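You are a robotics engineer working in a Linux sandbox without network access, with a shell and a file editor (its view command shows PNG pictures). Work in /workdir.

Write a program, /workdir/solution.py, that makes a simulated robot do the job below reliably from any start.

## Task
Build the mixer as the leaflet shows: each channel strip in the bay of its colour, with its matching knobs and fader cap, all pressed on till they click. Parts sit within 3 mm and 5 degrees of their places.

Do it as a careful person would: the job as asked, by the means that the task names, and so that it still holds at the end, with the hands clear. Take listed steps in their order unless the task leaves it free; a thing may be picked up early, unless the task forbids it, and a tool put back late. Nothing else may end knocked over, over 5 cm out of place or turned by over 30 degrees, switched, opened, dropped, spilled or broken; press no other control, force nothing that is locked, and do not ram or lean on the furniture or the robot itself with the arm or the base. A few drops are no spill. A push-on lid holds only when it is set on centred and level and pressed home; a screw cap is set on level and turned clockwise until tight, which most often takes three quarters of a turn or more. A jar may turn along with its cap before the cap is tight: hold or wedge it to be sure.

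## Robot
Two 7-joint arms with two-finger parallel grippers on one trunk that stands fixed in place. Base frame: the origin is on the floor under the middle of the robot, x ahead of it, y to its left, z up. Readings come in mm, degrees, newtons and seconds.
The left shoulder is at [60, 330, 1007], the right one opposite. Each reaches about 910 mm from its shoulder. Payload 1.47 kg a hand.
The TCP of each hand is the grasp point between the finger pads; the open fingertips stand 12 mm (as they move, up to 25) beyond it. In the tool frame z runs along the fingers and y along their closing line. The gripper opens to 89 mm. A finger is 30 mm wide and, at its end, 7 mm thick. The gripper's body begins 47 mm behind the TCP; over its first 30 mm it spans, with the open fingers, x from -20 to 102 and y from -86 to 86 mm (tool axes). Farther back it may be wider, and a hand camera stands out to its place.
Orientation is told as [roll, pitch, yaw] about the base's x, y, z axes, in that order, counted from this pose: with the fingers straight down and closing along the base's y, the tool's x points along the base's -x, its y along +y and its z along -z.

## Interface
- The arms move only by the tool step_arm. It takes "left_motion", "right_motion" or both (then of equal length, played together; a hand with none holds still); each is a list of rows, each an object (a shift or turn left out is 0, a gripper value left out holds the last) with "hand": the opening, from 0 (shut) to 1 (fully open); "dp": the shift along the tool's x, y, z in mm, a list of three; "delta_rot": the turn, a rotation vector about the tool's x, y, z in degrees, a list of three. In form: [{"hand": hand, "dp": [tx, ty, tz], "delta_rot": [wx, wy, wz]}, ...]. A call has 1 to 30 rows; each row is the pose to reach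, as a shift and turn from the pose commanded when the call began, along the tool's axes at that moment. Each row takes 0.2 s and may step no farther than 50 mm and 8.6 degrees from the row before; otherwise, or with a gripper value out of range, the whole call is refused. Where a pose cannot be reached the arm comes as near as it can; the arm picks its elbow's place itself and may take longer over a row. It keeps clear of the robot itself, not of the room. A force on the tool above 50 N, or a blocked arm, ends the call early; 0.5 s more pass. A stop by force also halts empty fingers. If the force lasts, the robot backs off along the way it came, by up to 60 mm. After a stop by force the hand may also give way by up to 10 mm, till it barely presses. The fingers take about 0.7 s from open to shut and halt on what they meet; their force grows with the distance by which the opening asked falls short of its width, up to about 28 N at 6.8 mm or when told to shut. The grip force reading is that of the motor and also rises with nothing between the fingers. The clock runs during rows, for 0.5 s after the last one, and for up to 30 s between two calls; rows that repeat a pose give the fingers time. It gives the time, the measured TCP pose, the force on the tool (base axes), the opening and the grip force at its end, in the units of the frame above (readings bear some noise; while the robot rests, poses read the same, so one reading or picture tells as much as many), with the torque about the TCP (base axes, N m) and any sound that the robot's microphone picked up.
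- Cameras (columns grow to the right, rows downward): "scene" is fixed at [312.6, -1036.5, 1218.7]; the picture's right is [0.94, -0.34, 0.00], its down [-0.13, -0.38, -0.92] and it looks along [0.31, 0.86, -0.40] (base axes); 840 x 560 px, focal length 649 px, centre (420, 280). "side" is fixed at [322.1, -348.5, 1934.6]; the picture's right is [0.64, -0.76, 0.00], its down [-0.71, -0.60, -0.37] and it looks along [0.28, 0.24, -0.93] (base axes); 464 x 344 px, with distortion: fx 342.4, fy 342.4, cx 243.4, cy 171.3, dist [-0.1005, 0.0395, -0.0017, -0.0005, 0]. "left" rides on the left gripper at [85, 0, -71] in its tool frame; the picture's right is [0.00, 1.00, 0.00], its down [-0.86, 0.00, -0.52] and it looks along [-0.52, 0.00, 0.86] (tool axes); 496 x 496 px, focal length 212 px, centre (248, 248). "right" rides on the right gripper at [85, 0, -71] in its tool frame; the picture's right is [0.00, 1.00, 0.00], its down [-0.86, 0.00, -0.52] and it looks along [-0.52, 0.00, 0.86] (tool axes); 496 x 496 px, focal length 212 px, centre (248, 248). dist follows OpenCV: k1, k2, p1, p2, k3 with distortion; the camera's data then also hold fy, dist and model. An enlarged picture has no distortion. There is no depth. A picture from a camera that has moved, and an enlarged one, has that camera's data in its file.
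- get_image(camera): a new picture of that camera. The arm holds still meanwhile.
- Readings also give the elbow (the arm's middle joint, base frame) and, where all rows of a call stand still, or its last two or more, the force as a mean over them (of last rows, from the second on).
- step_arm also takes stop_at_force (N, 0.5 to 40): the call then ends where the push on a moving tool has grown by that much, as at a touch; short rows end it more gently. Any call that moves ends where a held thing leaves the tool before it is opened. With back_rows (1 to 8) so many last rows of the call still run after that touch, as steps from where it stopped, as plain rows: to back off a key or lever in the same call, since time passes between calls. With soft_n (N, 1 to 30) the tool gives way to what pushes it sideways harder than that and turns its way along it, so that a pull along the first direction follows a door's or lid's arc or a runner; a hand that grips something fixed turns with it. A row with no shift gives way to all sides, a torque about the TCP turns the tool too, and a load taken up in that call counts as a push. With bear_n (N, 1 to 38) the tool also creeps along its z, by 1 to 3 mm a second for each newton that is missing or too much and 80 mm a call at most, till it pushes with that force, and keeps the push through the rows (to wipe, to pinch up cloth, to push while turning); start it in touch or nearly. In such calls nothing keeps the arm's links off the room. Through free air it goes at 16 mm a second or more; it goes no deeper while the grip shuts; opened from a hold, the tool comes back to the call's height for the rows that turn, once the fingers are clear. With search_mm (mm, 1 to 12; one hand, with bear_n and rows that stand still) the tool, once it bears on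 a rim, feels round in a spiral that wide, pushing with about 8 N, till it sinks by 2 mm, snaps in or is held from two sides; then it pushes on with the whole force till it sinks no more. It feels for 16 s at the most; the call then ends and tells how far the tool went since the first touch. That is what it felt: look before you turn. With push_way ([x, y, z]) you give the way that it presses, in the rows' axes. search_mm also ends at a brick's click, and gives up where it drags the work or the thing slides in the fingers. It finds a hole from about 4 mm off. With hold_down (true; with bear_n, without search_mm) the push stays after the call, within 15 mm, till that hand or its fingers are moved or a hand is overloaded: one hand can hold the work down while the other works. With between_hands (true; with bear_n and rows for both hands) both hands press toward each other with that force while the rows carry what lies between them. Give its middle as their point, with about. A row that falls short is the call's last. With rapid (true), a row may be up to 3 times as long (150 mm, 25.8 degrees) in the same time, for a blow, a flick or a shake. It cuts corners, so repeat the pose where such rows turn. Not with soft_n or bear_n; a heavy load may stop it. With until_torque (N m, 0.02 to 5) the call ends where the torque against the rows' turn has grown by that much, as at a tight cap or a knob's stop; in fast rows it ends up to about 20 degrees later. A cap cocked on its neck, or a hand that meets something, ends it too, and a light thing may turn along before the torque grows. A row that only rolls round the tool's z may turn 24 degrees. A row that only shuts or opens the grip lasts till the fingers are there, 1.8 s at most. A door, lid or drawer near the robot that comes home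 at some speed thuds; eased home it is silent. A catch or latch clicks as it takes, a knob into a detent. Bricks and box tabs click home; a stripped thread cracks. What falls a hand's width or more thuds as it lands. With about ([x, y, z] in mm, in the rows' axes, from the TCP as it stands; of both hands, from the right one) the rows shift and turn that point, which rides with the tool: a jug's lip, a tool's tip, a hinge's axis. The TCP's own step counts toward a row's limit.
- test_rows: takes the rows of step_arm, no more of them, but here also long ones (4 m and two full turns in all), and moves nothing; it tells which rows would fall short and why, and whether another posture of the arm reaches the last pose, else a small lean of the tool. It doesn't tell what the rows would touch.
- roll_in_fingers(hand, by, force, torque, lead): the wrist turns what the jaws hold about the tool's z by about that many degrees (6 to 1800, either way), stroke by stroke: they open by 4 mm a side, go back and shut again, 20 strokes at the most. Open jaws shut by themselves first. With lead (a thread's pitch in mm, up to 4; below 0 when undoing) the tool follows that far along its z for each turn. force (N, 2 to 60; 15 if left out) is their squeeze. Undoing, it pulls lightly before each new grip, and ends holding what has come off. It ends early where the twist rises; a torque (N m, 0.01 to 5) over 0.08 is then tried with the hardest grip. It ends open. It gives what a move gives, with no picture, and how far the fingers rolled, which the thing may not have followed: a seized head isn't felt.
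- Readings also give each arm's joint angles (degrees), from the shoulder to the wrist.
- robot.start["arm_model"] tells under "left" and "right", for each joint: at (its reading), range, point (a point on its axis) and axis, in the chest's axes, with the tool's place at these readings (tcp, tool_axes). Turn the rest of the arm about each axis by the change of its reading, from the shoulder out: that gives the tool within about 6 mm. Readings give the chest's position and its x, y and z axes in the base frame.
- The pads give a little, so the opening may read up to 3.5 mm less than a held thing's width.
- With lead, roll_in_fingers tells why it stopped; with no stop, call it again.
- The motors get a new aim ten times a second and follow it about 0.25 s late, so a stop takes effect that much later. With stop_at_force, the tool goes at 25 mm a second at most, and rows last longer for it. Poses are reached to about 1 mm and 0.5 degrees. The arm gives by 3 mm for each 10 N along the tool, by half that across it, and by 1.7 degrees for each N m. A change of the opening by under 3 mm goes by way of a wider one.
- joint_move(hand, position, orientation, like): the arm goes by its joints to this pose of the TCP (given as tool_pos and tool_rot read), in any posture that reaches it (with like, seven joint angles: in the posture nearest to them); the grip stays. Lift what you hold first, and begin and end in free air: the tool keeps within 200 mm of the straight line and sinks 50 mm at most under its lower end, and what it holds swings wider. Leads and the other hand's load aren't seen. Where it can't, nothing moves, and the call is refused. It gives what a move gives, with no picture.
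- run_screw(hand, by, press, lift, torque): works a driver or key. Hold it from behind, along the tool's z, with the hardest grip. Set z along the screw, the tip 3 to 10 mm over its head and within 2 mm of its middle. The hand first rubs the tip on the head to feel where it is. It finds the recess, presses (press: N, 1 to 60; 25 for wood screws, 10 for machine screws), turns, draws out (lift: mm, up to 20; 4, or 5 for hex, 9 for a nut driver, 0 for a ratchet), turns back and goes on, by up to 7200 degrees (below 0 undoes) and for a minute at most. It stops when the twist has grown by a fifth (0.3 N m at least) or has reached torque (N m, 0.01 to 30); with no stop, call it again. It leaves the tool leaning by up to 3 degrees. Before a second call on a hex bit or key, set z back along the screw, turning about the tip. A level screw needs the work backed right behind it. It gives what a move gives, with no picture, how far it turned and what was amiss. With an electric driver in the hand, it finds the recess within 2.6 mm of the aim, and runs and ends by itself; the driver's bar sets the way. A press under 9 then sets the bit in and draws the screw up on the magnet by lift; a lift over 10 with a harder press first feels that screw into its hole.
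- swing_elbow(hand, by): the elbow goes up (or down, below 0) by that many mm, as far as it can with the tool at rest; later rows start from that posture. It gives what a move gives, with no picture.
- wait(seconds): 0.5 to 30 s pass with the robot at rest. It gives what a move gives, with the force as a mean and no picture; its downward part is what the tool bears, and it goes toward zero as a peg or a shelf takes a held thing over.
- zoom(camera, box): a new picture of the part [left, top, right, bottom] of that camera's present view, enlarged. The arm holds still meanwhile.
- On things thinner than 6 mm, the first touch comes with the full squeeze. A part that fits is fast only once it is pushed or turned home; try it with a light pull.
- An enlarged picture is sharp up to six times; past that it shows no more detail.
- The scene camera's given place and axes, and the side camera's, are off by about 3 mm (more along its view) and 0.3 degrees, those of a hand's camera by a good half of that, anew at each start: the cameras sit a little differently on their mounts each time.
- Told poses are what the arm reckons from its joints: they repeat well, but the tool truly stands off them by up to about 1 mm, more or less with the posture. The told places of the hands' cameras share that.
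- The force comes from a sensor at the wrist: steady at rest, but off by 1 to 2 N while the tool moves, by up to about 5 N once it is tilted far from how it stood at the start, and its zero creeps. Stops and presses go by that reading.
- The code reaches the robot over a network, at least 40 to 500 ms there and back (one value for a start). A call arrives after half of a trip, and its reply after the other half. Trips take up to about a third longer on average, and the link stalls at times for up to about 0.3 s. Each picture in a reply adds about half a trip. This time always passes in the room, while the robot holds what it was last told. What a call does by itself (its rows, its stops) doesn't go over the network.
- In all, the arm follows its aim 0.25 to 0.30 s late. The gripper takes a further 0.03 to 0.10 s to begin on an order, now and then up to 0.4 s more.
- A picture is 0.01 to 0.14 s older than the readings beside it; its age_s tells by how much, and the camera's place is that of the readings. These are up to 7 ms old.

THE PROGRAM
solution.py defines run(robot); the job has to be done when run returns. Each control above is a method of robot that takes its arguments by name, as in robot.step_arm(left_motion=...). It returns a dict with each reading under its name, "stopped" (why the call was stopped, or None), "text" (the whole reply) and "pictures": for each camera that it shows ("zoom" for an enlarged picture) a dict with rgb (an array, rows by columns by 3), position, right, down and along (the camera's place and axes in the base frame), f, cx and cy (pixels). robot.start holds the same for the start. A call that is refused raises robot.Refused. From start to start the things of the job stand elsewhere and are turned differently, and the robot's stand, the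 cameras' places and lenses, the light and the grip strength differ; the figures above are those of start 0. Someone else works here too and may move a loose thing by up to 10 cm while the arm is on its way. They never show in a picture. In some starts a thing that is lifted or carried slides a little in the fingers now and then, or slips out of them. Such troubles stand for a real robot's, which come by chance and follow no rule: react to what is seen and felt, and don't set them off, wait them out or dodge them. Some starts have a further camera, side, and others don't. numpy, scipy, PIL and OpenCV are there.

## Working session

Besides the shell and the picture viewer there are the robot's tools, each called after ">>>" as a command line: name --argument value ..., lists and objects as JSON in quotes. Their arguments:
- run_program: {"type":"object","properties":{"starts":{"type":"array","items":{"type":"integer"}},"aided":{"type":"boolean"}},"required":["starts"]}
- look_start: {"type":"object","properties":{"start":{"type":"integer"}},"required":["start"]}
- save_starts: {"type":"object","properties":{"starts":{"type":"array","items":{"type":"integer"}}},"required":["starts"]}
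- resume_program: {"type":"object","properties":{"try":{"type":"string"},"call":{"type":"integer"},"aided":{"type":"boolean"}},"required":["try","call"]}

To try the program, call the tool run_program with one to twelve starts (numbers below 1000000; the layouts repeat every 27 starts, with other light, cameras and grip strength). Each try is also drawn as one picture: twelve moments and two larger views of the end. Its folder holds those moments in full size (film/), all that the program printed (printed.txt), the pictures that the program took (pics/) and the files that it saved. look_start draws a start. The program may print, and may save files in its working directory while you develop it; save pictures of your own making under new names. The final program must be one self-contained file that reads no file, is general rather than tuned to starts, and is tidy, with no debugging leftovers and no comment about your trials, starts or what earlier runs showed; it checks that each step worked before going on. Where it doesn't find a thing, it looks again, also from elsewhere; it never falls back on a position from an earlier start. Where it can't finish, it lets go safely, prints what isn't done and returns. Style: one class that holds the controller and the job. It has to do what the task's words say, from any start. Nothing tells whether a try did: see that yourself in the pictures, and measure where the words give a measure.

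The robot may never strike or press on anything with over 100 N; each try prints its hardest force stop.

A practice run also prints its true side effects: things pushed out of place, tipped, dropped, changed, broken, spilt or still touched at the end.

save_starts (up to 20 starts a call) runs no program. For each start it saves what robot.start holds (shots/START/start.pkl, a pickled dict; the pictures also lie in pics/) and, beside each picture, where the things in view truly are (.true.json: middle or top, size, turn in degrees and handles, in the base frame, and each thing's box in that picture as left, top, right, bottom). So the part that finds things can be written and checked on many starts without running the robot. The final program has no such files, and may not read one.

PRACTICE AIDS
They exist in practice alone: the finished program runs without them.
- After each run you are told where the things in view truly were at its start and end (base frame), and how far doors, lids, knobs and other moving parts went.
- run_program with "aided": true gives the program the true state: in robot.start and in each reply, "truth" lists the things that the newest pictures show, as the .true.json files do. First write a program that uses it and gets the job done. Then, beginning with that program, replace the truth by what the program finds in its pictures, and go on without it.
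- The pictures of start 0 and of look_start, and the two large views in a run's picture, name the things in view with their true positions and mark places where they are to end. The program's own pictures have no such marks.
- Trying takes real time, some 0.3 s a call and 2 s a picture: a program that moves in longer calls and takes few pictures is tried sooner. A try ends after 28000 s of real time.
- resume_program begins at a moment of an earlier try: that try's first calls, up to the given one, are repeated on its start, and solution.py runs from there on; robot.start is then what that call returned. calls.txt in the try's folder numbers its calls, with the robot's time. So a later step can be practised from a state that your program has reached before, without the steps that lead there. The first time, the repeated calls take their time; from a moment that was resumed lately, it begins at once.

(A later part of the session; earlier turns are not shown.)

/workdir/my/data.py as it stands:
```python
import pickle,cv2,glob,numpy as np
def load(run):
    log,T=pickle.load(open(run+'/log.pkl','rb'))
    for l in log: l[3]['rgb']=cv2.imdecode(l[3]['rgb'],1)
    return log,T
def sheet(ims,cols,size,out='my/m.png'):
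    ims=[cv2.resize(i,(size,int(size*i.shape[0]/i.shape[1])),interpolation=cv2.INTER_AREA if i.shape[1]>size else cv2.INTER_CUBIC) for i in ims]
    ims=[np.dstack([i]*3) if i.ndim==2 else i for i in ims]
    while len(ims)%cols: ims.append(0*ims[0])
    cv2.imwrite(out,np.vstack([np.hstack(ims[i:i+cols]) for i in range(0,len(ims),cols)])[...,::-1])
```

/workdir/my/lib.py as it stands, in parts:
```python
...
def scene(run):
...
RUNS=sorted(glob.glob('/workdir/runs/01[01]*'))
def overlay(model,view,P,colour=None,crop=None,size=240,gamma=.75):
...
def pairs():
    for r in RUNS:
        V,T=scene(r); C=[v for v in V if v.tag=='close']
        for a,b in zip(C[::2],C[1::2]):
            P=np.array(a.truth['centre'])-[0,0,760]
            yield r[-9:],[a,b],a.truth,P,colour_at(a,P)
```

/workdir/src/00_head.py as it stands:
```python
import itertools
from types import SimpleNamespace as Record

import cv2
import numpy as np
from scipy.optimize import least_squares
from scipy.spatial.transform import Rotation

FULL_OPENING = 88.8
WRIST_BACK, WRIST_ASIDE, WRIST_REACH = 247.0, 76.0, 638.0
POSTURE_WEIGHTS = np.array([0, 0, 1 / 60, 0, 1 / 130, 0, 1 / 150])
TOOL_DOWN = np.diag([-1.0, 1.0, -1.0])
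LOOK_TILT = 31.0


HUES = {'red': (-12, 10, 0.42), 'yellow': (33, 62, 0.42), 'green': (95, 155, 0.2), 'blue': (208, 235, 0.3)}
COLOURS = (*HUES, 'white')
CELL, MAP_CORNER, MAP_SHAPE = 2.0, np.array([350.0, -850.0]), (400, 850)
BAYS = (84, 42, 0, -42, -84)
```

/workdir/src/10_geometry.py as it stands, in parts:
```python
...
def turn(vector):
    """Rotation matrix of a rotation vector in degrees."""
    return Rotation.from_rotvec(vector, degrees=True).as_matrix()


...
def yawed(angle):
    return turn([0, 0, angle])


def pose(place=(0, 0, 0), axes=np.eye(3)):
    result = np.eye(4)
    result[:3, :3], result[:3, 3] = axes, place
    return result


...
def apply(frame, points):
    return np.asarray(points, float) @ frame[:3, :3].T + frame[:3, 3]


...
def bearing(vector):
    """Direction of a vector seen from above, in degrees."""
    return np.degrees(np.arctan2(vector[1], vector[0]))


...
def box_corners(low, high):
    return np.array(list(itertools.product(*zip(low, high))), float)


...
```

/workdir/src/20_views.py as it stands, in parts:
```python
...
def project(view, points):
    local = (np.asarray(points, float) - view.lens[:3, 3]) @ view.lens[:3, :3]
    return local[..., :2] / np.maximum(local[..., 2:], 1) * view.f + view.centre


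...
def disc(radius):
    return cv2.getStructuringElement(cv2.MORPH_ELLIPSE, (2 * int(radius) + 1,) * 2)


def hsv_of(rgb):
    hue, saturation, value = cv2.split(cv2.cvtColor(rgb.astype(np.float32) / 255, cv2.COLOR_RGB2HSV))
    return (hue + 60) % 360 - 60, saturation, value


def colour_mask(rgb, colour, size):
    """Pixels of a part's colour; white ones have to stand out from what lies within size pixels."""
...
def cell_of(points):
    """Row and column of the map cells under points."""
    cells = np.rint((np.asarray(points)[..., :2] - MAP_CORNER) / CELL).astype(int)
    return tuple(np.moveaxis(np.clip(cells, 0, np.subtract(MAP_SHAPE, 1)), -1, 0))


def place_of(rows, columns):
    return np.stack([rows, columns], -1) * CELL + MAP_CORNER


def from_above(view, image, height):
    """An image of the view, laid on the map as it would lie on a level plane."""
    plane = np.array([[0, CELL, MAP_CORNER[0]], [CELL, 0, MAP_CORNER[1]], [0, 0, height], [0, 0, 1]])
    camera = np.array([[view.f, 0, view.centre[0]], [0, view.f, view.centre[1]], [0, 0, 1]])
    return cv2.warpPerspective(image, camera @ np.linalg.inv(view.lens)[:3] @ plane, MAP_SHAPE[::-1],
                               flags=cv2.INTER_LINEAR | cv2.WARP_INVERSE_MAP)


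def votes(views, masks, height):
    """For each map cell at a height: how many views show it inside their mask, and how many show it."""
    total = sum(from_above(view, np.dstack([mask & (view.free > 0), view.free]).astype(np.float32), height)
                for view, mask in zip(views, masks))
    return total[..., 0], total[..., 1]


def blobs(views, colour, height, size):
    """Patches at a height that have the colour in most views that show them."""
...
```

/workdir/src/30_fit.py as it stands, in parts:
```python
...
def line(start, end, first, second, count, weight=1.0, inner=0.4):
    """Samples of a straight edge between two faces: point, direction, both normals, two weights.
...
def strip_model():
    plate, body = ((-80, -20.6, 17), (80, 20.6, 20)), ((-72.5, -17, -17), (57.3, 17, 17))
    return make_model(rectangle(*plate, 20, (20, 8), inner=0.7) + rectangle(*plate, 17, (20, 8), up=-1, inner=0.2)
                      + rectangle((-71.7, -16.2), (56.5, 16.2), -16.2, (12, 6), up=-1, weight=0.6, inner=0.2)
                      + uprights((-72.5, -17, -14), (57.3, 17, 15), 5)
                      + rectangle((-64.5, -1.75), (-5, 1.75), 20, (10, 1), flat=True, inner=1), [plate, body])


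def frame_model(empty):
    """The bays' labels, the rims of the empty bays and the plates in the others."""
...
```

```bash
cd /workdir && cat > src/40_find.py <<'EOF'


# ---------------------------------------------------------------- finding things

def find_frame(views, empty):
    """The frame's pose, guessed from patches that look like its labels, or None."""
    labels = [blob for colour in HUES for blob in blobs(views, colour, DECK + 19, 15)
              if 25 < blob.length < 50 and blob.width < 18]
    guesses = [pose(blob.place, yawed(blob.yaw % 180 - 90)) @ pose([-96.75, -side, -19])
               for blob in labels for side in BAYS]
    if not guesses:
        return None
    found = fit(frame_model(empty), views, guesses, [5, 5, 3, 0.3, 0.3, 6], 7)
    return found if found.quality > 0.45 else None


def colour_share(views, colour, points, size):
    """The share of the points that the views show in a colour."""
    shares = []
    for view in views:
        pixels = project(view, points)[None]
        mask = colour_mask(view.rgb, colour, size * view.f / np.linalg.norm(points[0] - view.lens[:3, 3]))
        layers = np.dstack([mask & (view.free > 0), view.free]).astype(np.float32)
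        shares.append(cv2.remap(layers, pixels.astype(np.float32), None, cv2.INTER_LINEAR)[0])
    inside, seen = np.sum(shares, (0, 1))
    return inside / max(seen, 1)


def read_labels(views, frame):
    """The colour of each bay."""
    table = [[colour_share(views, colour, apply(frame, [(96.75, side + y, 19) for y in (-12, -6, 0, 6, 12)]), 20)
              for colour in COLOURS] for side in BAYS]
    return [COLOURS[k] for k in linear_sum_assignment(table, maximize=True)[1]]
EOF
sed -i 's/import least_squares/import least_squares, linear_sum_assignment/; s/^BAYS = .*/DECK, BAYS = 40.5, (84, 42, 0, -42, -84)/' src/00_head.py
cat > my/t2.py <<'EOF'
from lib import *
ims=[]
for r in RUNS:
    V,T=scene(r); t=time.time()
    S=[v for v in V if v.tag=='survey']
    f=find_frame(S,[True]*5)
    print(r[-9:],f.pose[:3,3],round(bearing(f.pose[:3,0]),1),round(f.quality,2),''.join(c[0] for c in read_labels(S,f.pose)),round(time.time()-t,1))
    if len(ims)<2: ims.append(overlay(frame_model([True]*5),S[4],f.pose,None,130,700))
    pickle.dump(f.pose,open(r+'/frame.pkl','wb'))
sheet(ims,2,700)
EOF
python3 my/t2.py
```

```text
Traceback (most recent call last):
  File "/workdir/my/t2.py", line 7, in <module>
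    print(r[-9:],f.pose[:3,3],round(bearing(f.pose[:3,0]),1),round(f.quality,2),''.join(c[0] for c in read_labels(S,f.pose)),round(time.time()-t,1))
                 ^^^^^^
AttributeError: 'NoneType' object has no attribute 'pose'
```

```bash
cd /workdir && cat > my/t2.py <<'EOF'
from lib import *
ims=[]
for r in RUNS:
    V,T=scene(r); t=time.time()
    S=[v for v in V if v.tag=='survey']
    labels = [blob for colour in HUES for blob in blobs(S, colour, DECK + 19, 15) if 25 < blob.length < 50 and blob.width < 18]
    guesses = [pose(blob.place, yawed(blob.yaw % 180 - 90)) @ pose([-96.75, -side, -19]) for blob in labels for side in BAYS]
    f=fit(frame_model([True]*5),S,guesses,[5, 5, 3, 0.3, 0.3, 6], 7)
    print(r[-9:],len(labels),f.pose[:3,3],round(bearing(f.pose[:3,0]),1),round(f.quality,2),''.join(c[0] for c in read_labels(S,f.pose)),round(time.time()-t,1))
    if len(ims)<2: ims.append(overlay(frame_model([True]*5),S[4],f.pose,None,130,700))
    pickle.dump(f.pose,open(r+'/frame.pkl','wb'))
sheet(ims,2,700)
EOF
python3 my/t2.py
```

```text
0_start19 12 [781.12 -49.01  41.7 ] -0.1 0.42 rygbw 2.4
_start113 11 [734.14 -50.81  40.12] 0.1 0.27 rygbw 2.7
_start129 9 [783.69  -0.52  41.35] -0.1 0.33 rygbw 2.7
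1_start22 11 [731.9  -49.38  40.52] 0.0 0.44 rygbw 2.8
1_start28 8 [781.88 -99.32  41.36] -0.1 0.46 rygbw 2.7
1_start35 7 [782.53 -50.83  39.88] -0.0 0.32 rygbw 2.3
1_start50 10 [780.69 -51.62  40.5 ] -0.1 0.37 rygbw 2.6
1_start57 8 [731.59 -50.17  39.85] -0.1 0.37 rygbw 2.7
1_start65 11 [780.97 -48.66  41.47] -0.1 0.35 rygbw 2.8
11_start7 8 [780.63 -50.48  41.1 ] -0.1 0.37 rygbw 2.7
1_start80 12 [733.94 -48.41  41.47] 0.1 0.25 rygbw 3.0
1_start85 13 [731.96  -0.12  40.67] 0.2 0.4 rygbw 2.8
1_start94 6 [731.65 -98.02  41.36] 0.0 0.49 rygbw 2.5
```

```bash
cd /workdir
cat > my/t2.py <<'EOF'
from lib import *
V,T=scene(RUNS[7]); F=pickle.load(open(RUNS[7]+'/frame.pkl','rb')); S=[v for v in V if v.tag=='survey']; ims=[]
for v in(S[2],S[4],S[10]):
    k=4; c=project(v,F[:3,3]).astype(int); o=np.clip(c-[125,135],0,496-250)
    im=cv2.resize((255*(v.rgb/255.)**.6).astype(np.uint8)[o[1]:o[1]+250,o[0]:o[0]+250],None,fx=k,fy=k,interpolation=cv2.INTER_CUBIC)
    for lo,hi,col in[((-88,108,-40),(124,122,8),(0,255,255)),((-88,-122,-40),(124,-108,8),(0,255,255)),((90,-108,0),(120,108,19),(255,0,255))]:
        C=box_corners(lo,hi); uv=((project(v,apply(F,C))-o+.5)*k).astype(int)
        for i in range(8):
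            for j in range(i):
                if (C[i]!=C[j]).sum()==1: cv2.line(im,tuple(uv[i].tolist()),tuple(uv[j].tolist()),col,1)
    ims.append(im)
sheet(ims,3,660)
EOF
python3 my/t2.py
```

```text
(no output)
```

View /workdir/my/m.png

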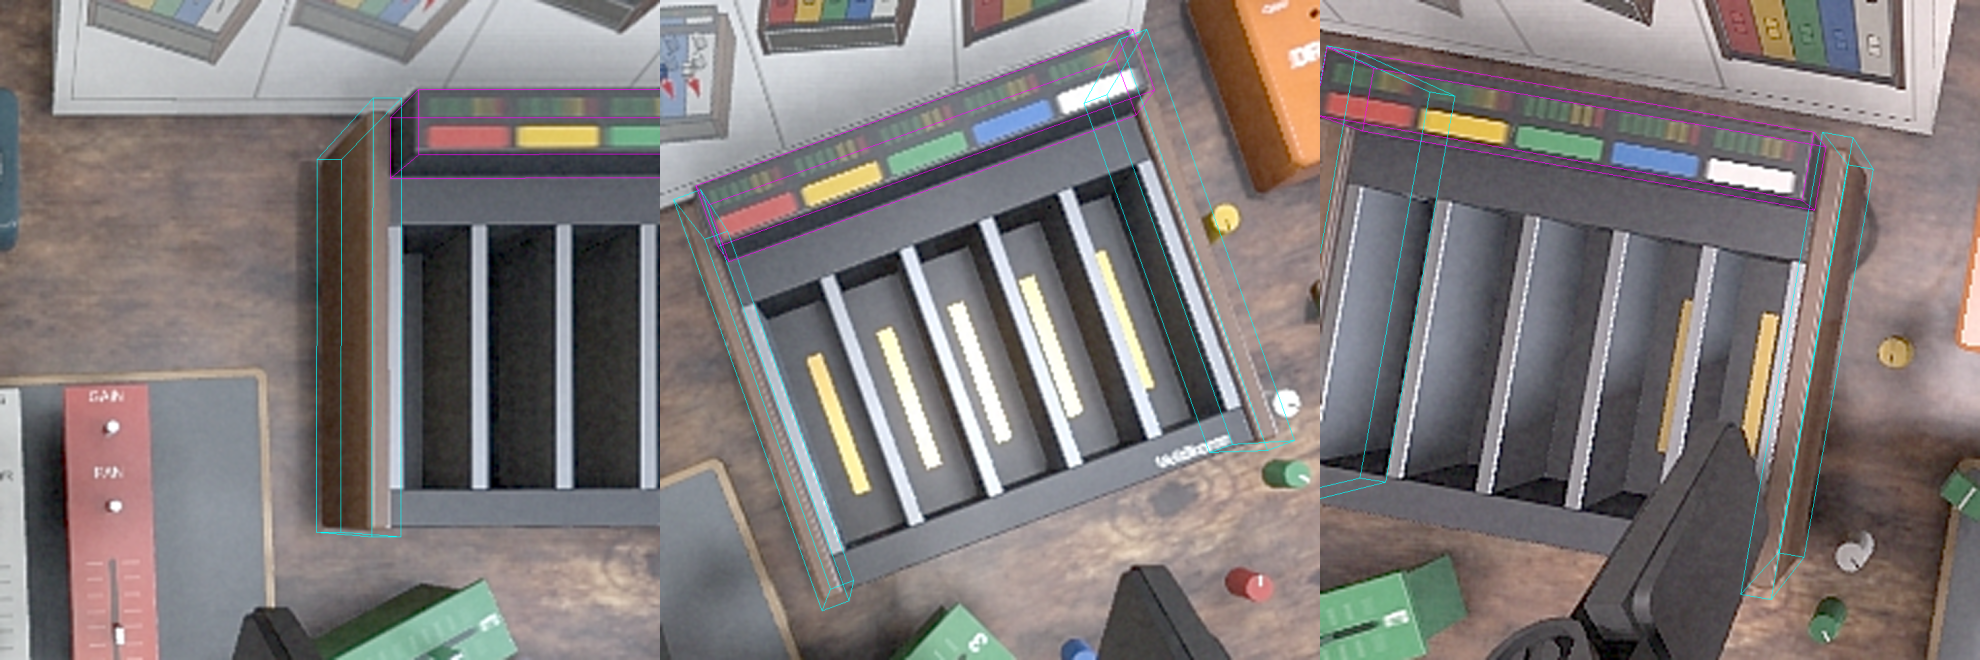

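```bash
cd /workdir && cat >> src/40_find.py <<'EOF'


def mat_mask(rgb):
    """Pixels of the trays' smooth grey mats."""
    _, saturation, value = hsv_of(cv2.GaussianBlur(rgb, (0, 0), 1.0))
    return (saturation < 0.17) & (value > 0.55 * np.median(value))


def open_mask(view, parts):
    """Pixels that show bare wood, a mat, or a part whose place is known."""
    hue, saturation, value = hsv_of(cv2.GaussianBlur(view.rgb, (0, 0), 0.8))
    usual = np.median(value[view.free > 0])
    wood = (hue > 0) & (hue < 38) & (saturation < 0.6) & (saturation > 0.12) & (value > 0.35 * usual)
    grey = (saturation < 0.25) & (value > 0.45 * usual) & (value < 1.7 * usual)
    mask = (wood | grey).astype(np.uint8)
    for part in parts:
        corners = apply(part.pose, np.vstack([box_corners(low - 2, high + 2) for low, high in SOLIDS[part.kind]]))
        if np.all(apply(np.linalg.inv(view.lens), corners)[:, 2] > 50):
            cv2.fillConvexPoly(mask, cv2.convexHull(project(view, corners).astype(np.int32)), 1)
    return cv2.morphologyEx(cv2.morphologyEx(mask, cv2.MORPH_CLOSE, disc(1)), cv2.MORPH_OPEN, disc(3)) > 0


def map_clutter(views, parts):
    """Heights of whatever stands on the desk besides the parts: space is free where views look through it."""
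    masks = [open_mask(view, parts) for view in views]
    heights, standing = np.zeros(MAP_SHAPE, np.float32), np.ones(MAP_SHAPE, bool)
    for height in range(12, 130, 6):
        through, seen = votes(views, masks, height)
        standing &= (through < np.minimum(1.5, 0.4 * seen)) & (seen > 0.5)
        heights[standing] = height + 4
    heights = cv2.morphologyEx(cv2.morphologyEx(heights, cv2.MORPH_OPEN, disc(2)), cv2.MORPH_CLOSE, disc(6))
    inside, seen = votes(views, [mat_mask(view.rgb) for view in views], TRAY)
    mats = cv2.morphologyEx(((inside > 0.4 * seen) & (heights == 0)).astype(np.uint8), cv2.MORPH_OPEN, disc(5))
    return heights, mats
EOF
cat >> src/00_head.py <<'EOF'
TRAY = 8.0
SOLIDS = {kind: np.array(boxes, float) for kind, boxes in {
    'knob': [((-8, -5, -8.5), (8, 5, 8.5)), ((-5, -8, -8.5), (5, 8, 8.5))],
    'cap': [((-12, -7, -6.5), (12, 7, 6.5))],
    'strip': [((-80, -20.6, 17), (80, 20.6, 20)), ((-72.5, -17, -17), (57.3, 17, 17)),
              ((55, -3, 20), (61, 3, 33)), ((18, -3, 20), (24, 3, 33)), ((-44, -1.5, 20), (-35.5, 1.5, 32))],
    'frame': [((-85, -120, -DECK), (120, 120, 2)), ((90, -108, 0), (120, 108, 20))]}.items()}
EOF
cat >> my/lib.py <<'EOF'
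def tips(kind,P,yaw=0):
    if kind=='strip':
        return [pose(P+[0,0,dz]+yawed(yaw)@[dx,0,0],yawed(yaw+a)@turn(t)) for t in[(0,0,0),(0,6,0),(0,-6,0),(20,0,0),(-20,0,0),(85,0,0),(-85,0,0)] for a in(0,180) for dz in(-6,4) for dx in(-8,8)]
def parts_of(r):
    V,T=scene(r); S=[v for v in V if v.tag=='survey']; P=[Record(kind='frame',pose=pickle.load(open(r+'/frame.pkl','rb')))]
    for t in T:
        c=np.array(t['centre'])-[0,0,760]
        if 'strip' in t['name']: P.append(Record(kind='strip',pose=pose(c-[0,0,8],yawed(t['yaw']+90))))
        else: P.append(Record(kind='knob' if 'knob' in t['name'] else 'cap',pose=pose(c,yawed(t['yaw']+90))))
    return S,P
EOF
cat > my/t2.py <<'EOF'
from lib import *
ims=[]
for r in RUNS[1:9]:
    S,P=parts_of(r); t=time.time()
    H,M=map_clutter(S,P); print(time.time()-t)
    A=np.stack([from_above(v,np.dstack([v.rgb,v.free*255]),0) for v in S]).astype(np.float32)
    w=A[...,3:]>250; im=((A[...,:3]*w).sum(0)/np.maximum(w.sum(0),1)).astype(np.uint8)
    col=cv2.applyColorMap(np.clip(H*2,0,255).astype(np.uint8),cv2.COLORMAP_JET)[...,::-1]
    im=np.where(H[...,None]>0,col*.7+im*.3,im).astype(np.uint8)
    im[cv2.morphologyEx(M,cv2.MORPH_GRADIENT,disc(1))>0]=(255,0,255)
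    ims.append(im[::-1,::-1][65:-45,65:-55])
sheet(ims,2,900)
EOF
python3 my/t2.py
```

```text
1.0690550804138184
1.174529790878296
1.1075637340545654
1.1353530883789062
1.1117157936096191
1.014333963394165
0.9616489410400391
0.970604419708252
```

View /workdir/my/m.png

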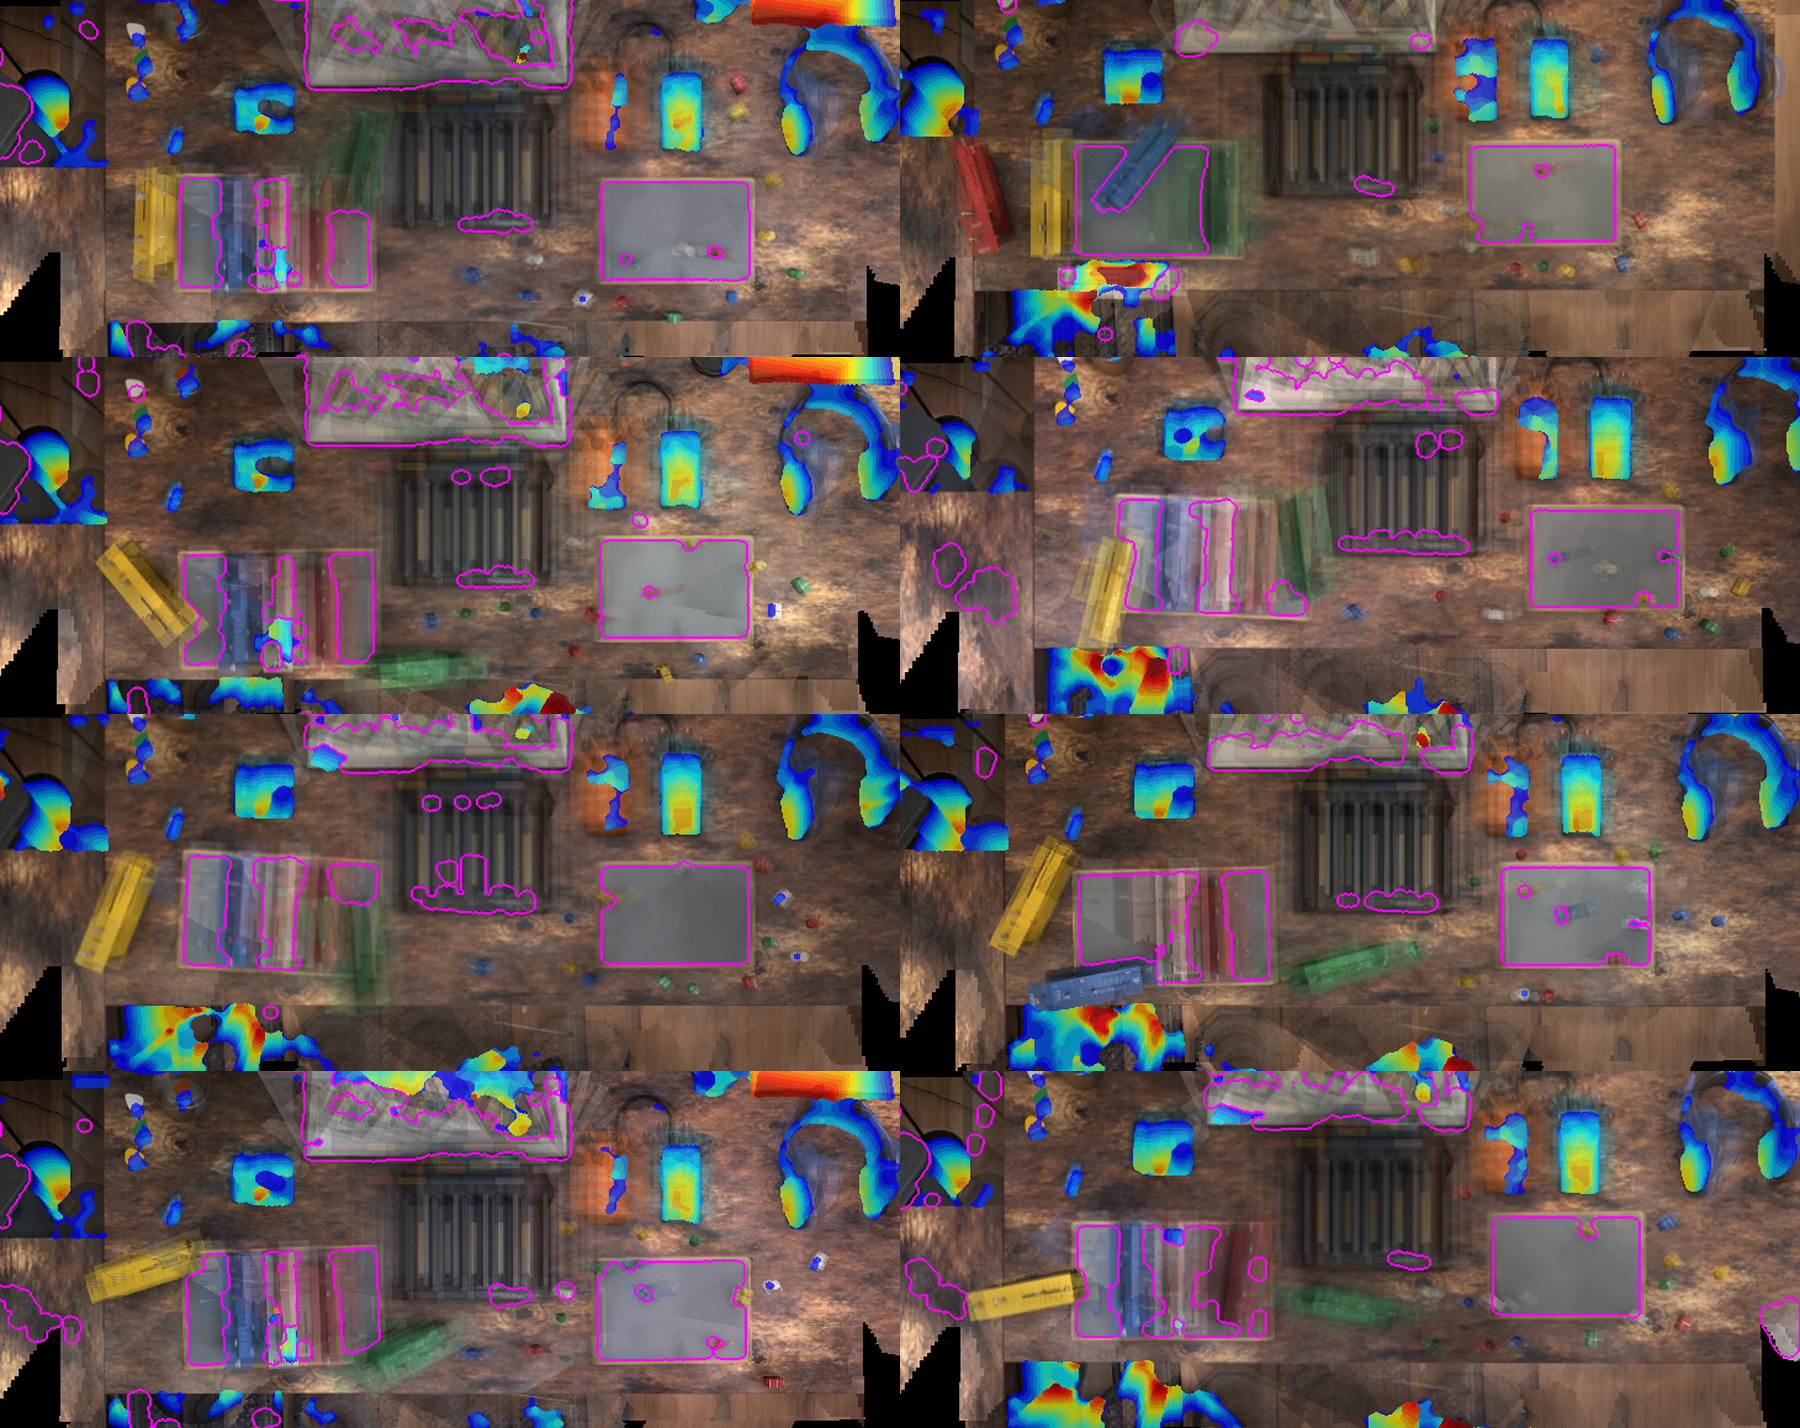

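```bash
cd /workdir && python3 - <<'EOF'
s=open('src/40_find.py').read()
s=s[:s.index('def mat_mask')]+'''def without_parts(view, parts):
    """The view with the pixels of known things masked out."""
    free = view.free.copy()
    for part in parts:
        corners = apply(part.pose, np.vstack([box_corners(low - 2, high + 2) for low, high in SOLIDS[part.kind]]))
        if np.all(apply(np.linalg.inv(view.lens), corners)[:, 2] > 50):
            cv2.fillConvexPoly(free, cv2.convexHull(project(view, corners).astype(np.int32)), 0)
    return Record(**{**vars(view), 'free': free})


def surface_masks(view):
    """Pixels that show the desk or a tray, and those that show a tray's grey mat."""
    hue, saturation, value = hsv_of(cv2.GaussianBlur(view.rgb, (0, 0), 0.8))
    value /= np.median(value[view.free > 0])
    wood = (hue > 0) & (hue < 38) & (saturation < 0.6) & (saturation * value < 0.9) & (value > 0.35)
    grey = (saturation < 0.25) & (value > 0.5) & (value < 1.8)
    either = cv2.morphologyEx((wood | grey).astype(np.uint8), cv2.MORPH_CLOSE, disc(1))
    either = cv2.morphologyEx(either | 1 - view.free, cv2.MORPH_OPEN, disc(5)) > 0
    return either, grey & (saturation < 0.16)


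def outline_on_map(places):
    """The map cells within the hull of places."""
    rows, columns = cell_of(places)
    hull = cv2.convexHull(np.column_stack([columns, rows]).astype(np.int32))
    return cv2.fillConvexPoly(np.zeros(MAP_SHAPE, np.uint8), hull, 1)


def map_clutter(views, parts, front):
    """Heights of the trays and of what stands on the desk: space is free where views look through it."""
    views = [without_parts(view, parts) for view in views]
    surfaces, mats = zip(*map(surface_masks, views))
    heights, standing = np.zeros(MAP_SHAPE, np.float32), np.ones(MAP_SHAPE, bool)
    standing[:cell_of([front, 0])[0]] = False
    for height in range(12, 72, 6):
        through, seen = votes(views, surfaces, height)
        standing &= (through < np.minimum(1.5, 0.4 * seen)) & (seen > 1.5)
        heights[standing] = height + 4
    heights = cv2.morphologyEx(cv2.morphologyEx(heights, cv2.MORPH_OPEN, disc(2)), cv2.MORPH_CLOSE, disc(12))
    inside, seen = votes(views, mats, TRAY)
    mat = cv2.morphologyEx(((inside > 0.5 * seen) & (heights == 0)).astype(np.uint8), cv2.MORPH_OPEN, disc(5))
    mat |= cv2.morphologyEx(mat, cv2.MORPH_CLOSE, np.ones((1, 90), np.uint8)) & (inside >= 0.2 * seen)
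    for contour in cv2.findContours(mat, cv2.RETR_EXTERNAL, cv2.CHAIN_APPROX_SIMPLE)[0]:
        if cv2.contourArea(contour) * CELL ** 2 > 8000:
            middle, size, angle = cv2.minAreaRect(contour)
            tray = outline_on_map(place_of(*cv2.boxPoints((middle, np.add(size, 12 / CELL), angle)).T[::-1]))
            heights = np.maximum(heights, np.float32(TRAY) * tray)
    return cv2.dilate(heights, disc(1))
'''
open('src/40_find.py','w').write(s)
EOF
cat > my/t2.py <<'EOF'
from lib import *
ims=[]
for r in RUNS[1:11]:
    S,P=parts_of(r); t=time.time()
    for b in blobs(S,'white',30,55):
        if 20<b.width<70 and 100<b.length<200 and b.place[0]<800:
            f=fit(strip_model(),S[:5],tips('strip',b.place,b.yaw),[15,15,10,15,15,15],14,'white'); print(r[-9:],b.place,round(b.share,2),round(f.quality,2))
            if f.quality>.38: P.append(Record(kind='strip',pose=f.pose))
    H=map_clutter(S,P,P[0].pose[0,3]-230)
    A=np.stack([from_above(v,np.dstack([v.rgb,v.free*255]),0) for v in S]).astype(np.float32)
    w=A[...,3:]>250; im=((A[...,:3]*w).sum(0)/np.maximum(w.sum(0),1)).astype(np.uint8)
    col=cv2.applyColorMap(np.clip(H*3,0,255).astype(np.uint8),cv2.COLORMAP_JET)[...,::-1]
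    im=np.where(H[...,None]>8,col*.7+im*.3,im).astype(np.uint8)
    im[cv2.morphologyEx((H==8).astype(np.uint8),cv2.MORPH_GRADIENT,np.ones((2,2)))>0]=(255,0,255)
    ims.append(im[::-1,::-1][85:-55,85:-75])
sheet(ims,2,760)
EOF
python3 my/t2.py
```

```text
_start113 [374.13 377.29  30.  ] 0.67 0.37
_start113 [637.05 273.31  30.  ] 1.0 0.5
_start113 [638.   389.53  30.  ] 0.8 0.14
_start129 [390.01 369.85  30.  ] 0.67 0.25
_start129 [570.16 359.17  30.  ] 1.0 0.41
1_start22 [371.57 363.85  30.  ] 0.67 0.34
1_start22 [604.05 263.6   30.  ] 1.0 0.41
1_start22 [615.45 377.22  30.  ] 0.95 0.05
1_start28 [696.17 213.1   30.  ] 0.97 0.36
1_start35 [394.48 378.33  30.  ] 0.67 0.13
1_start35 [697.85 265.88  30.  ] 1.0 0.33
1_start35 [688.93 386.16  30.  ] 0.75 0.13
1_start50 [387.65 362.73  30.  ] 0.67 0.29
1_start50 [673.35 275.25  30.  ] 0.99 0.59
1_start57 [374.87 376.45  30.  ] 0.67 0.39
1_start57 [631.96 258.98  30.  ] 1.0 0.56
1_start65 [391.31 361.69  30.  ] 0.67 0.21
1_start65 [642.16 392.02  30.  ] 1.0 0.07
11_start7 [667.18 392.26  30.  ] 0.96 0.12
11_start7 [697.68 271.57  30.  ] 1.0 0.63
1_start80 [374.71 369.68  30.  ] 0.67 0.33
1_start80 [624.06 268.64  30.  ] 1.0 0.36
```

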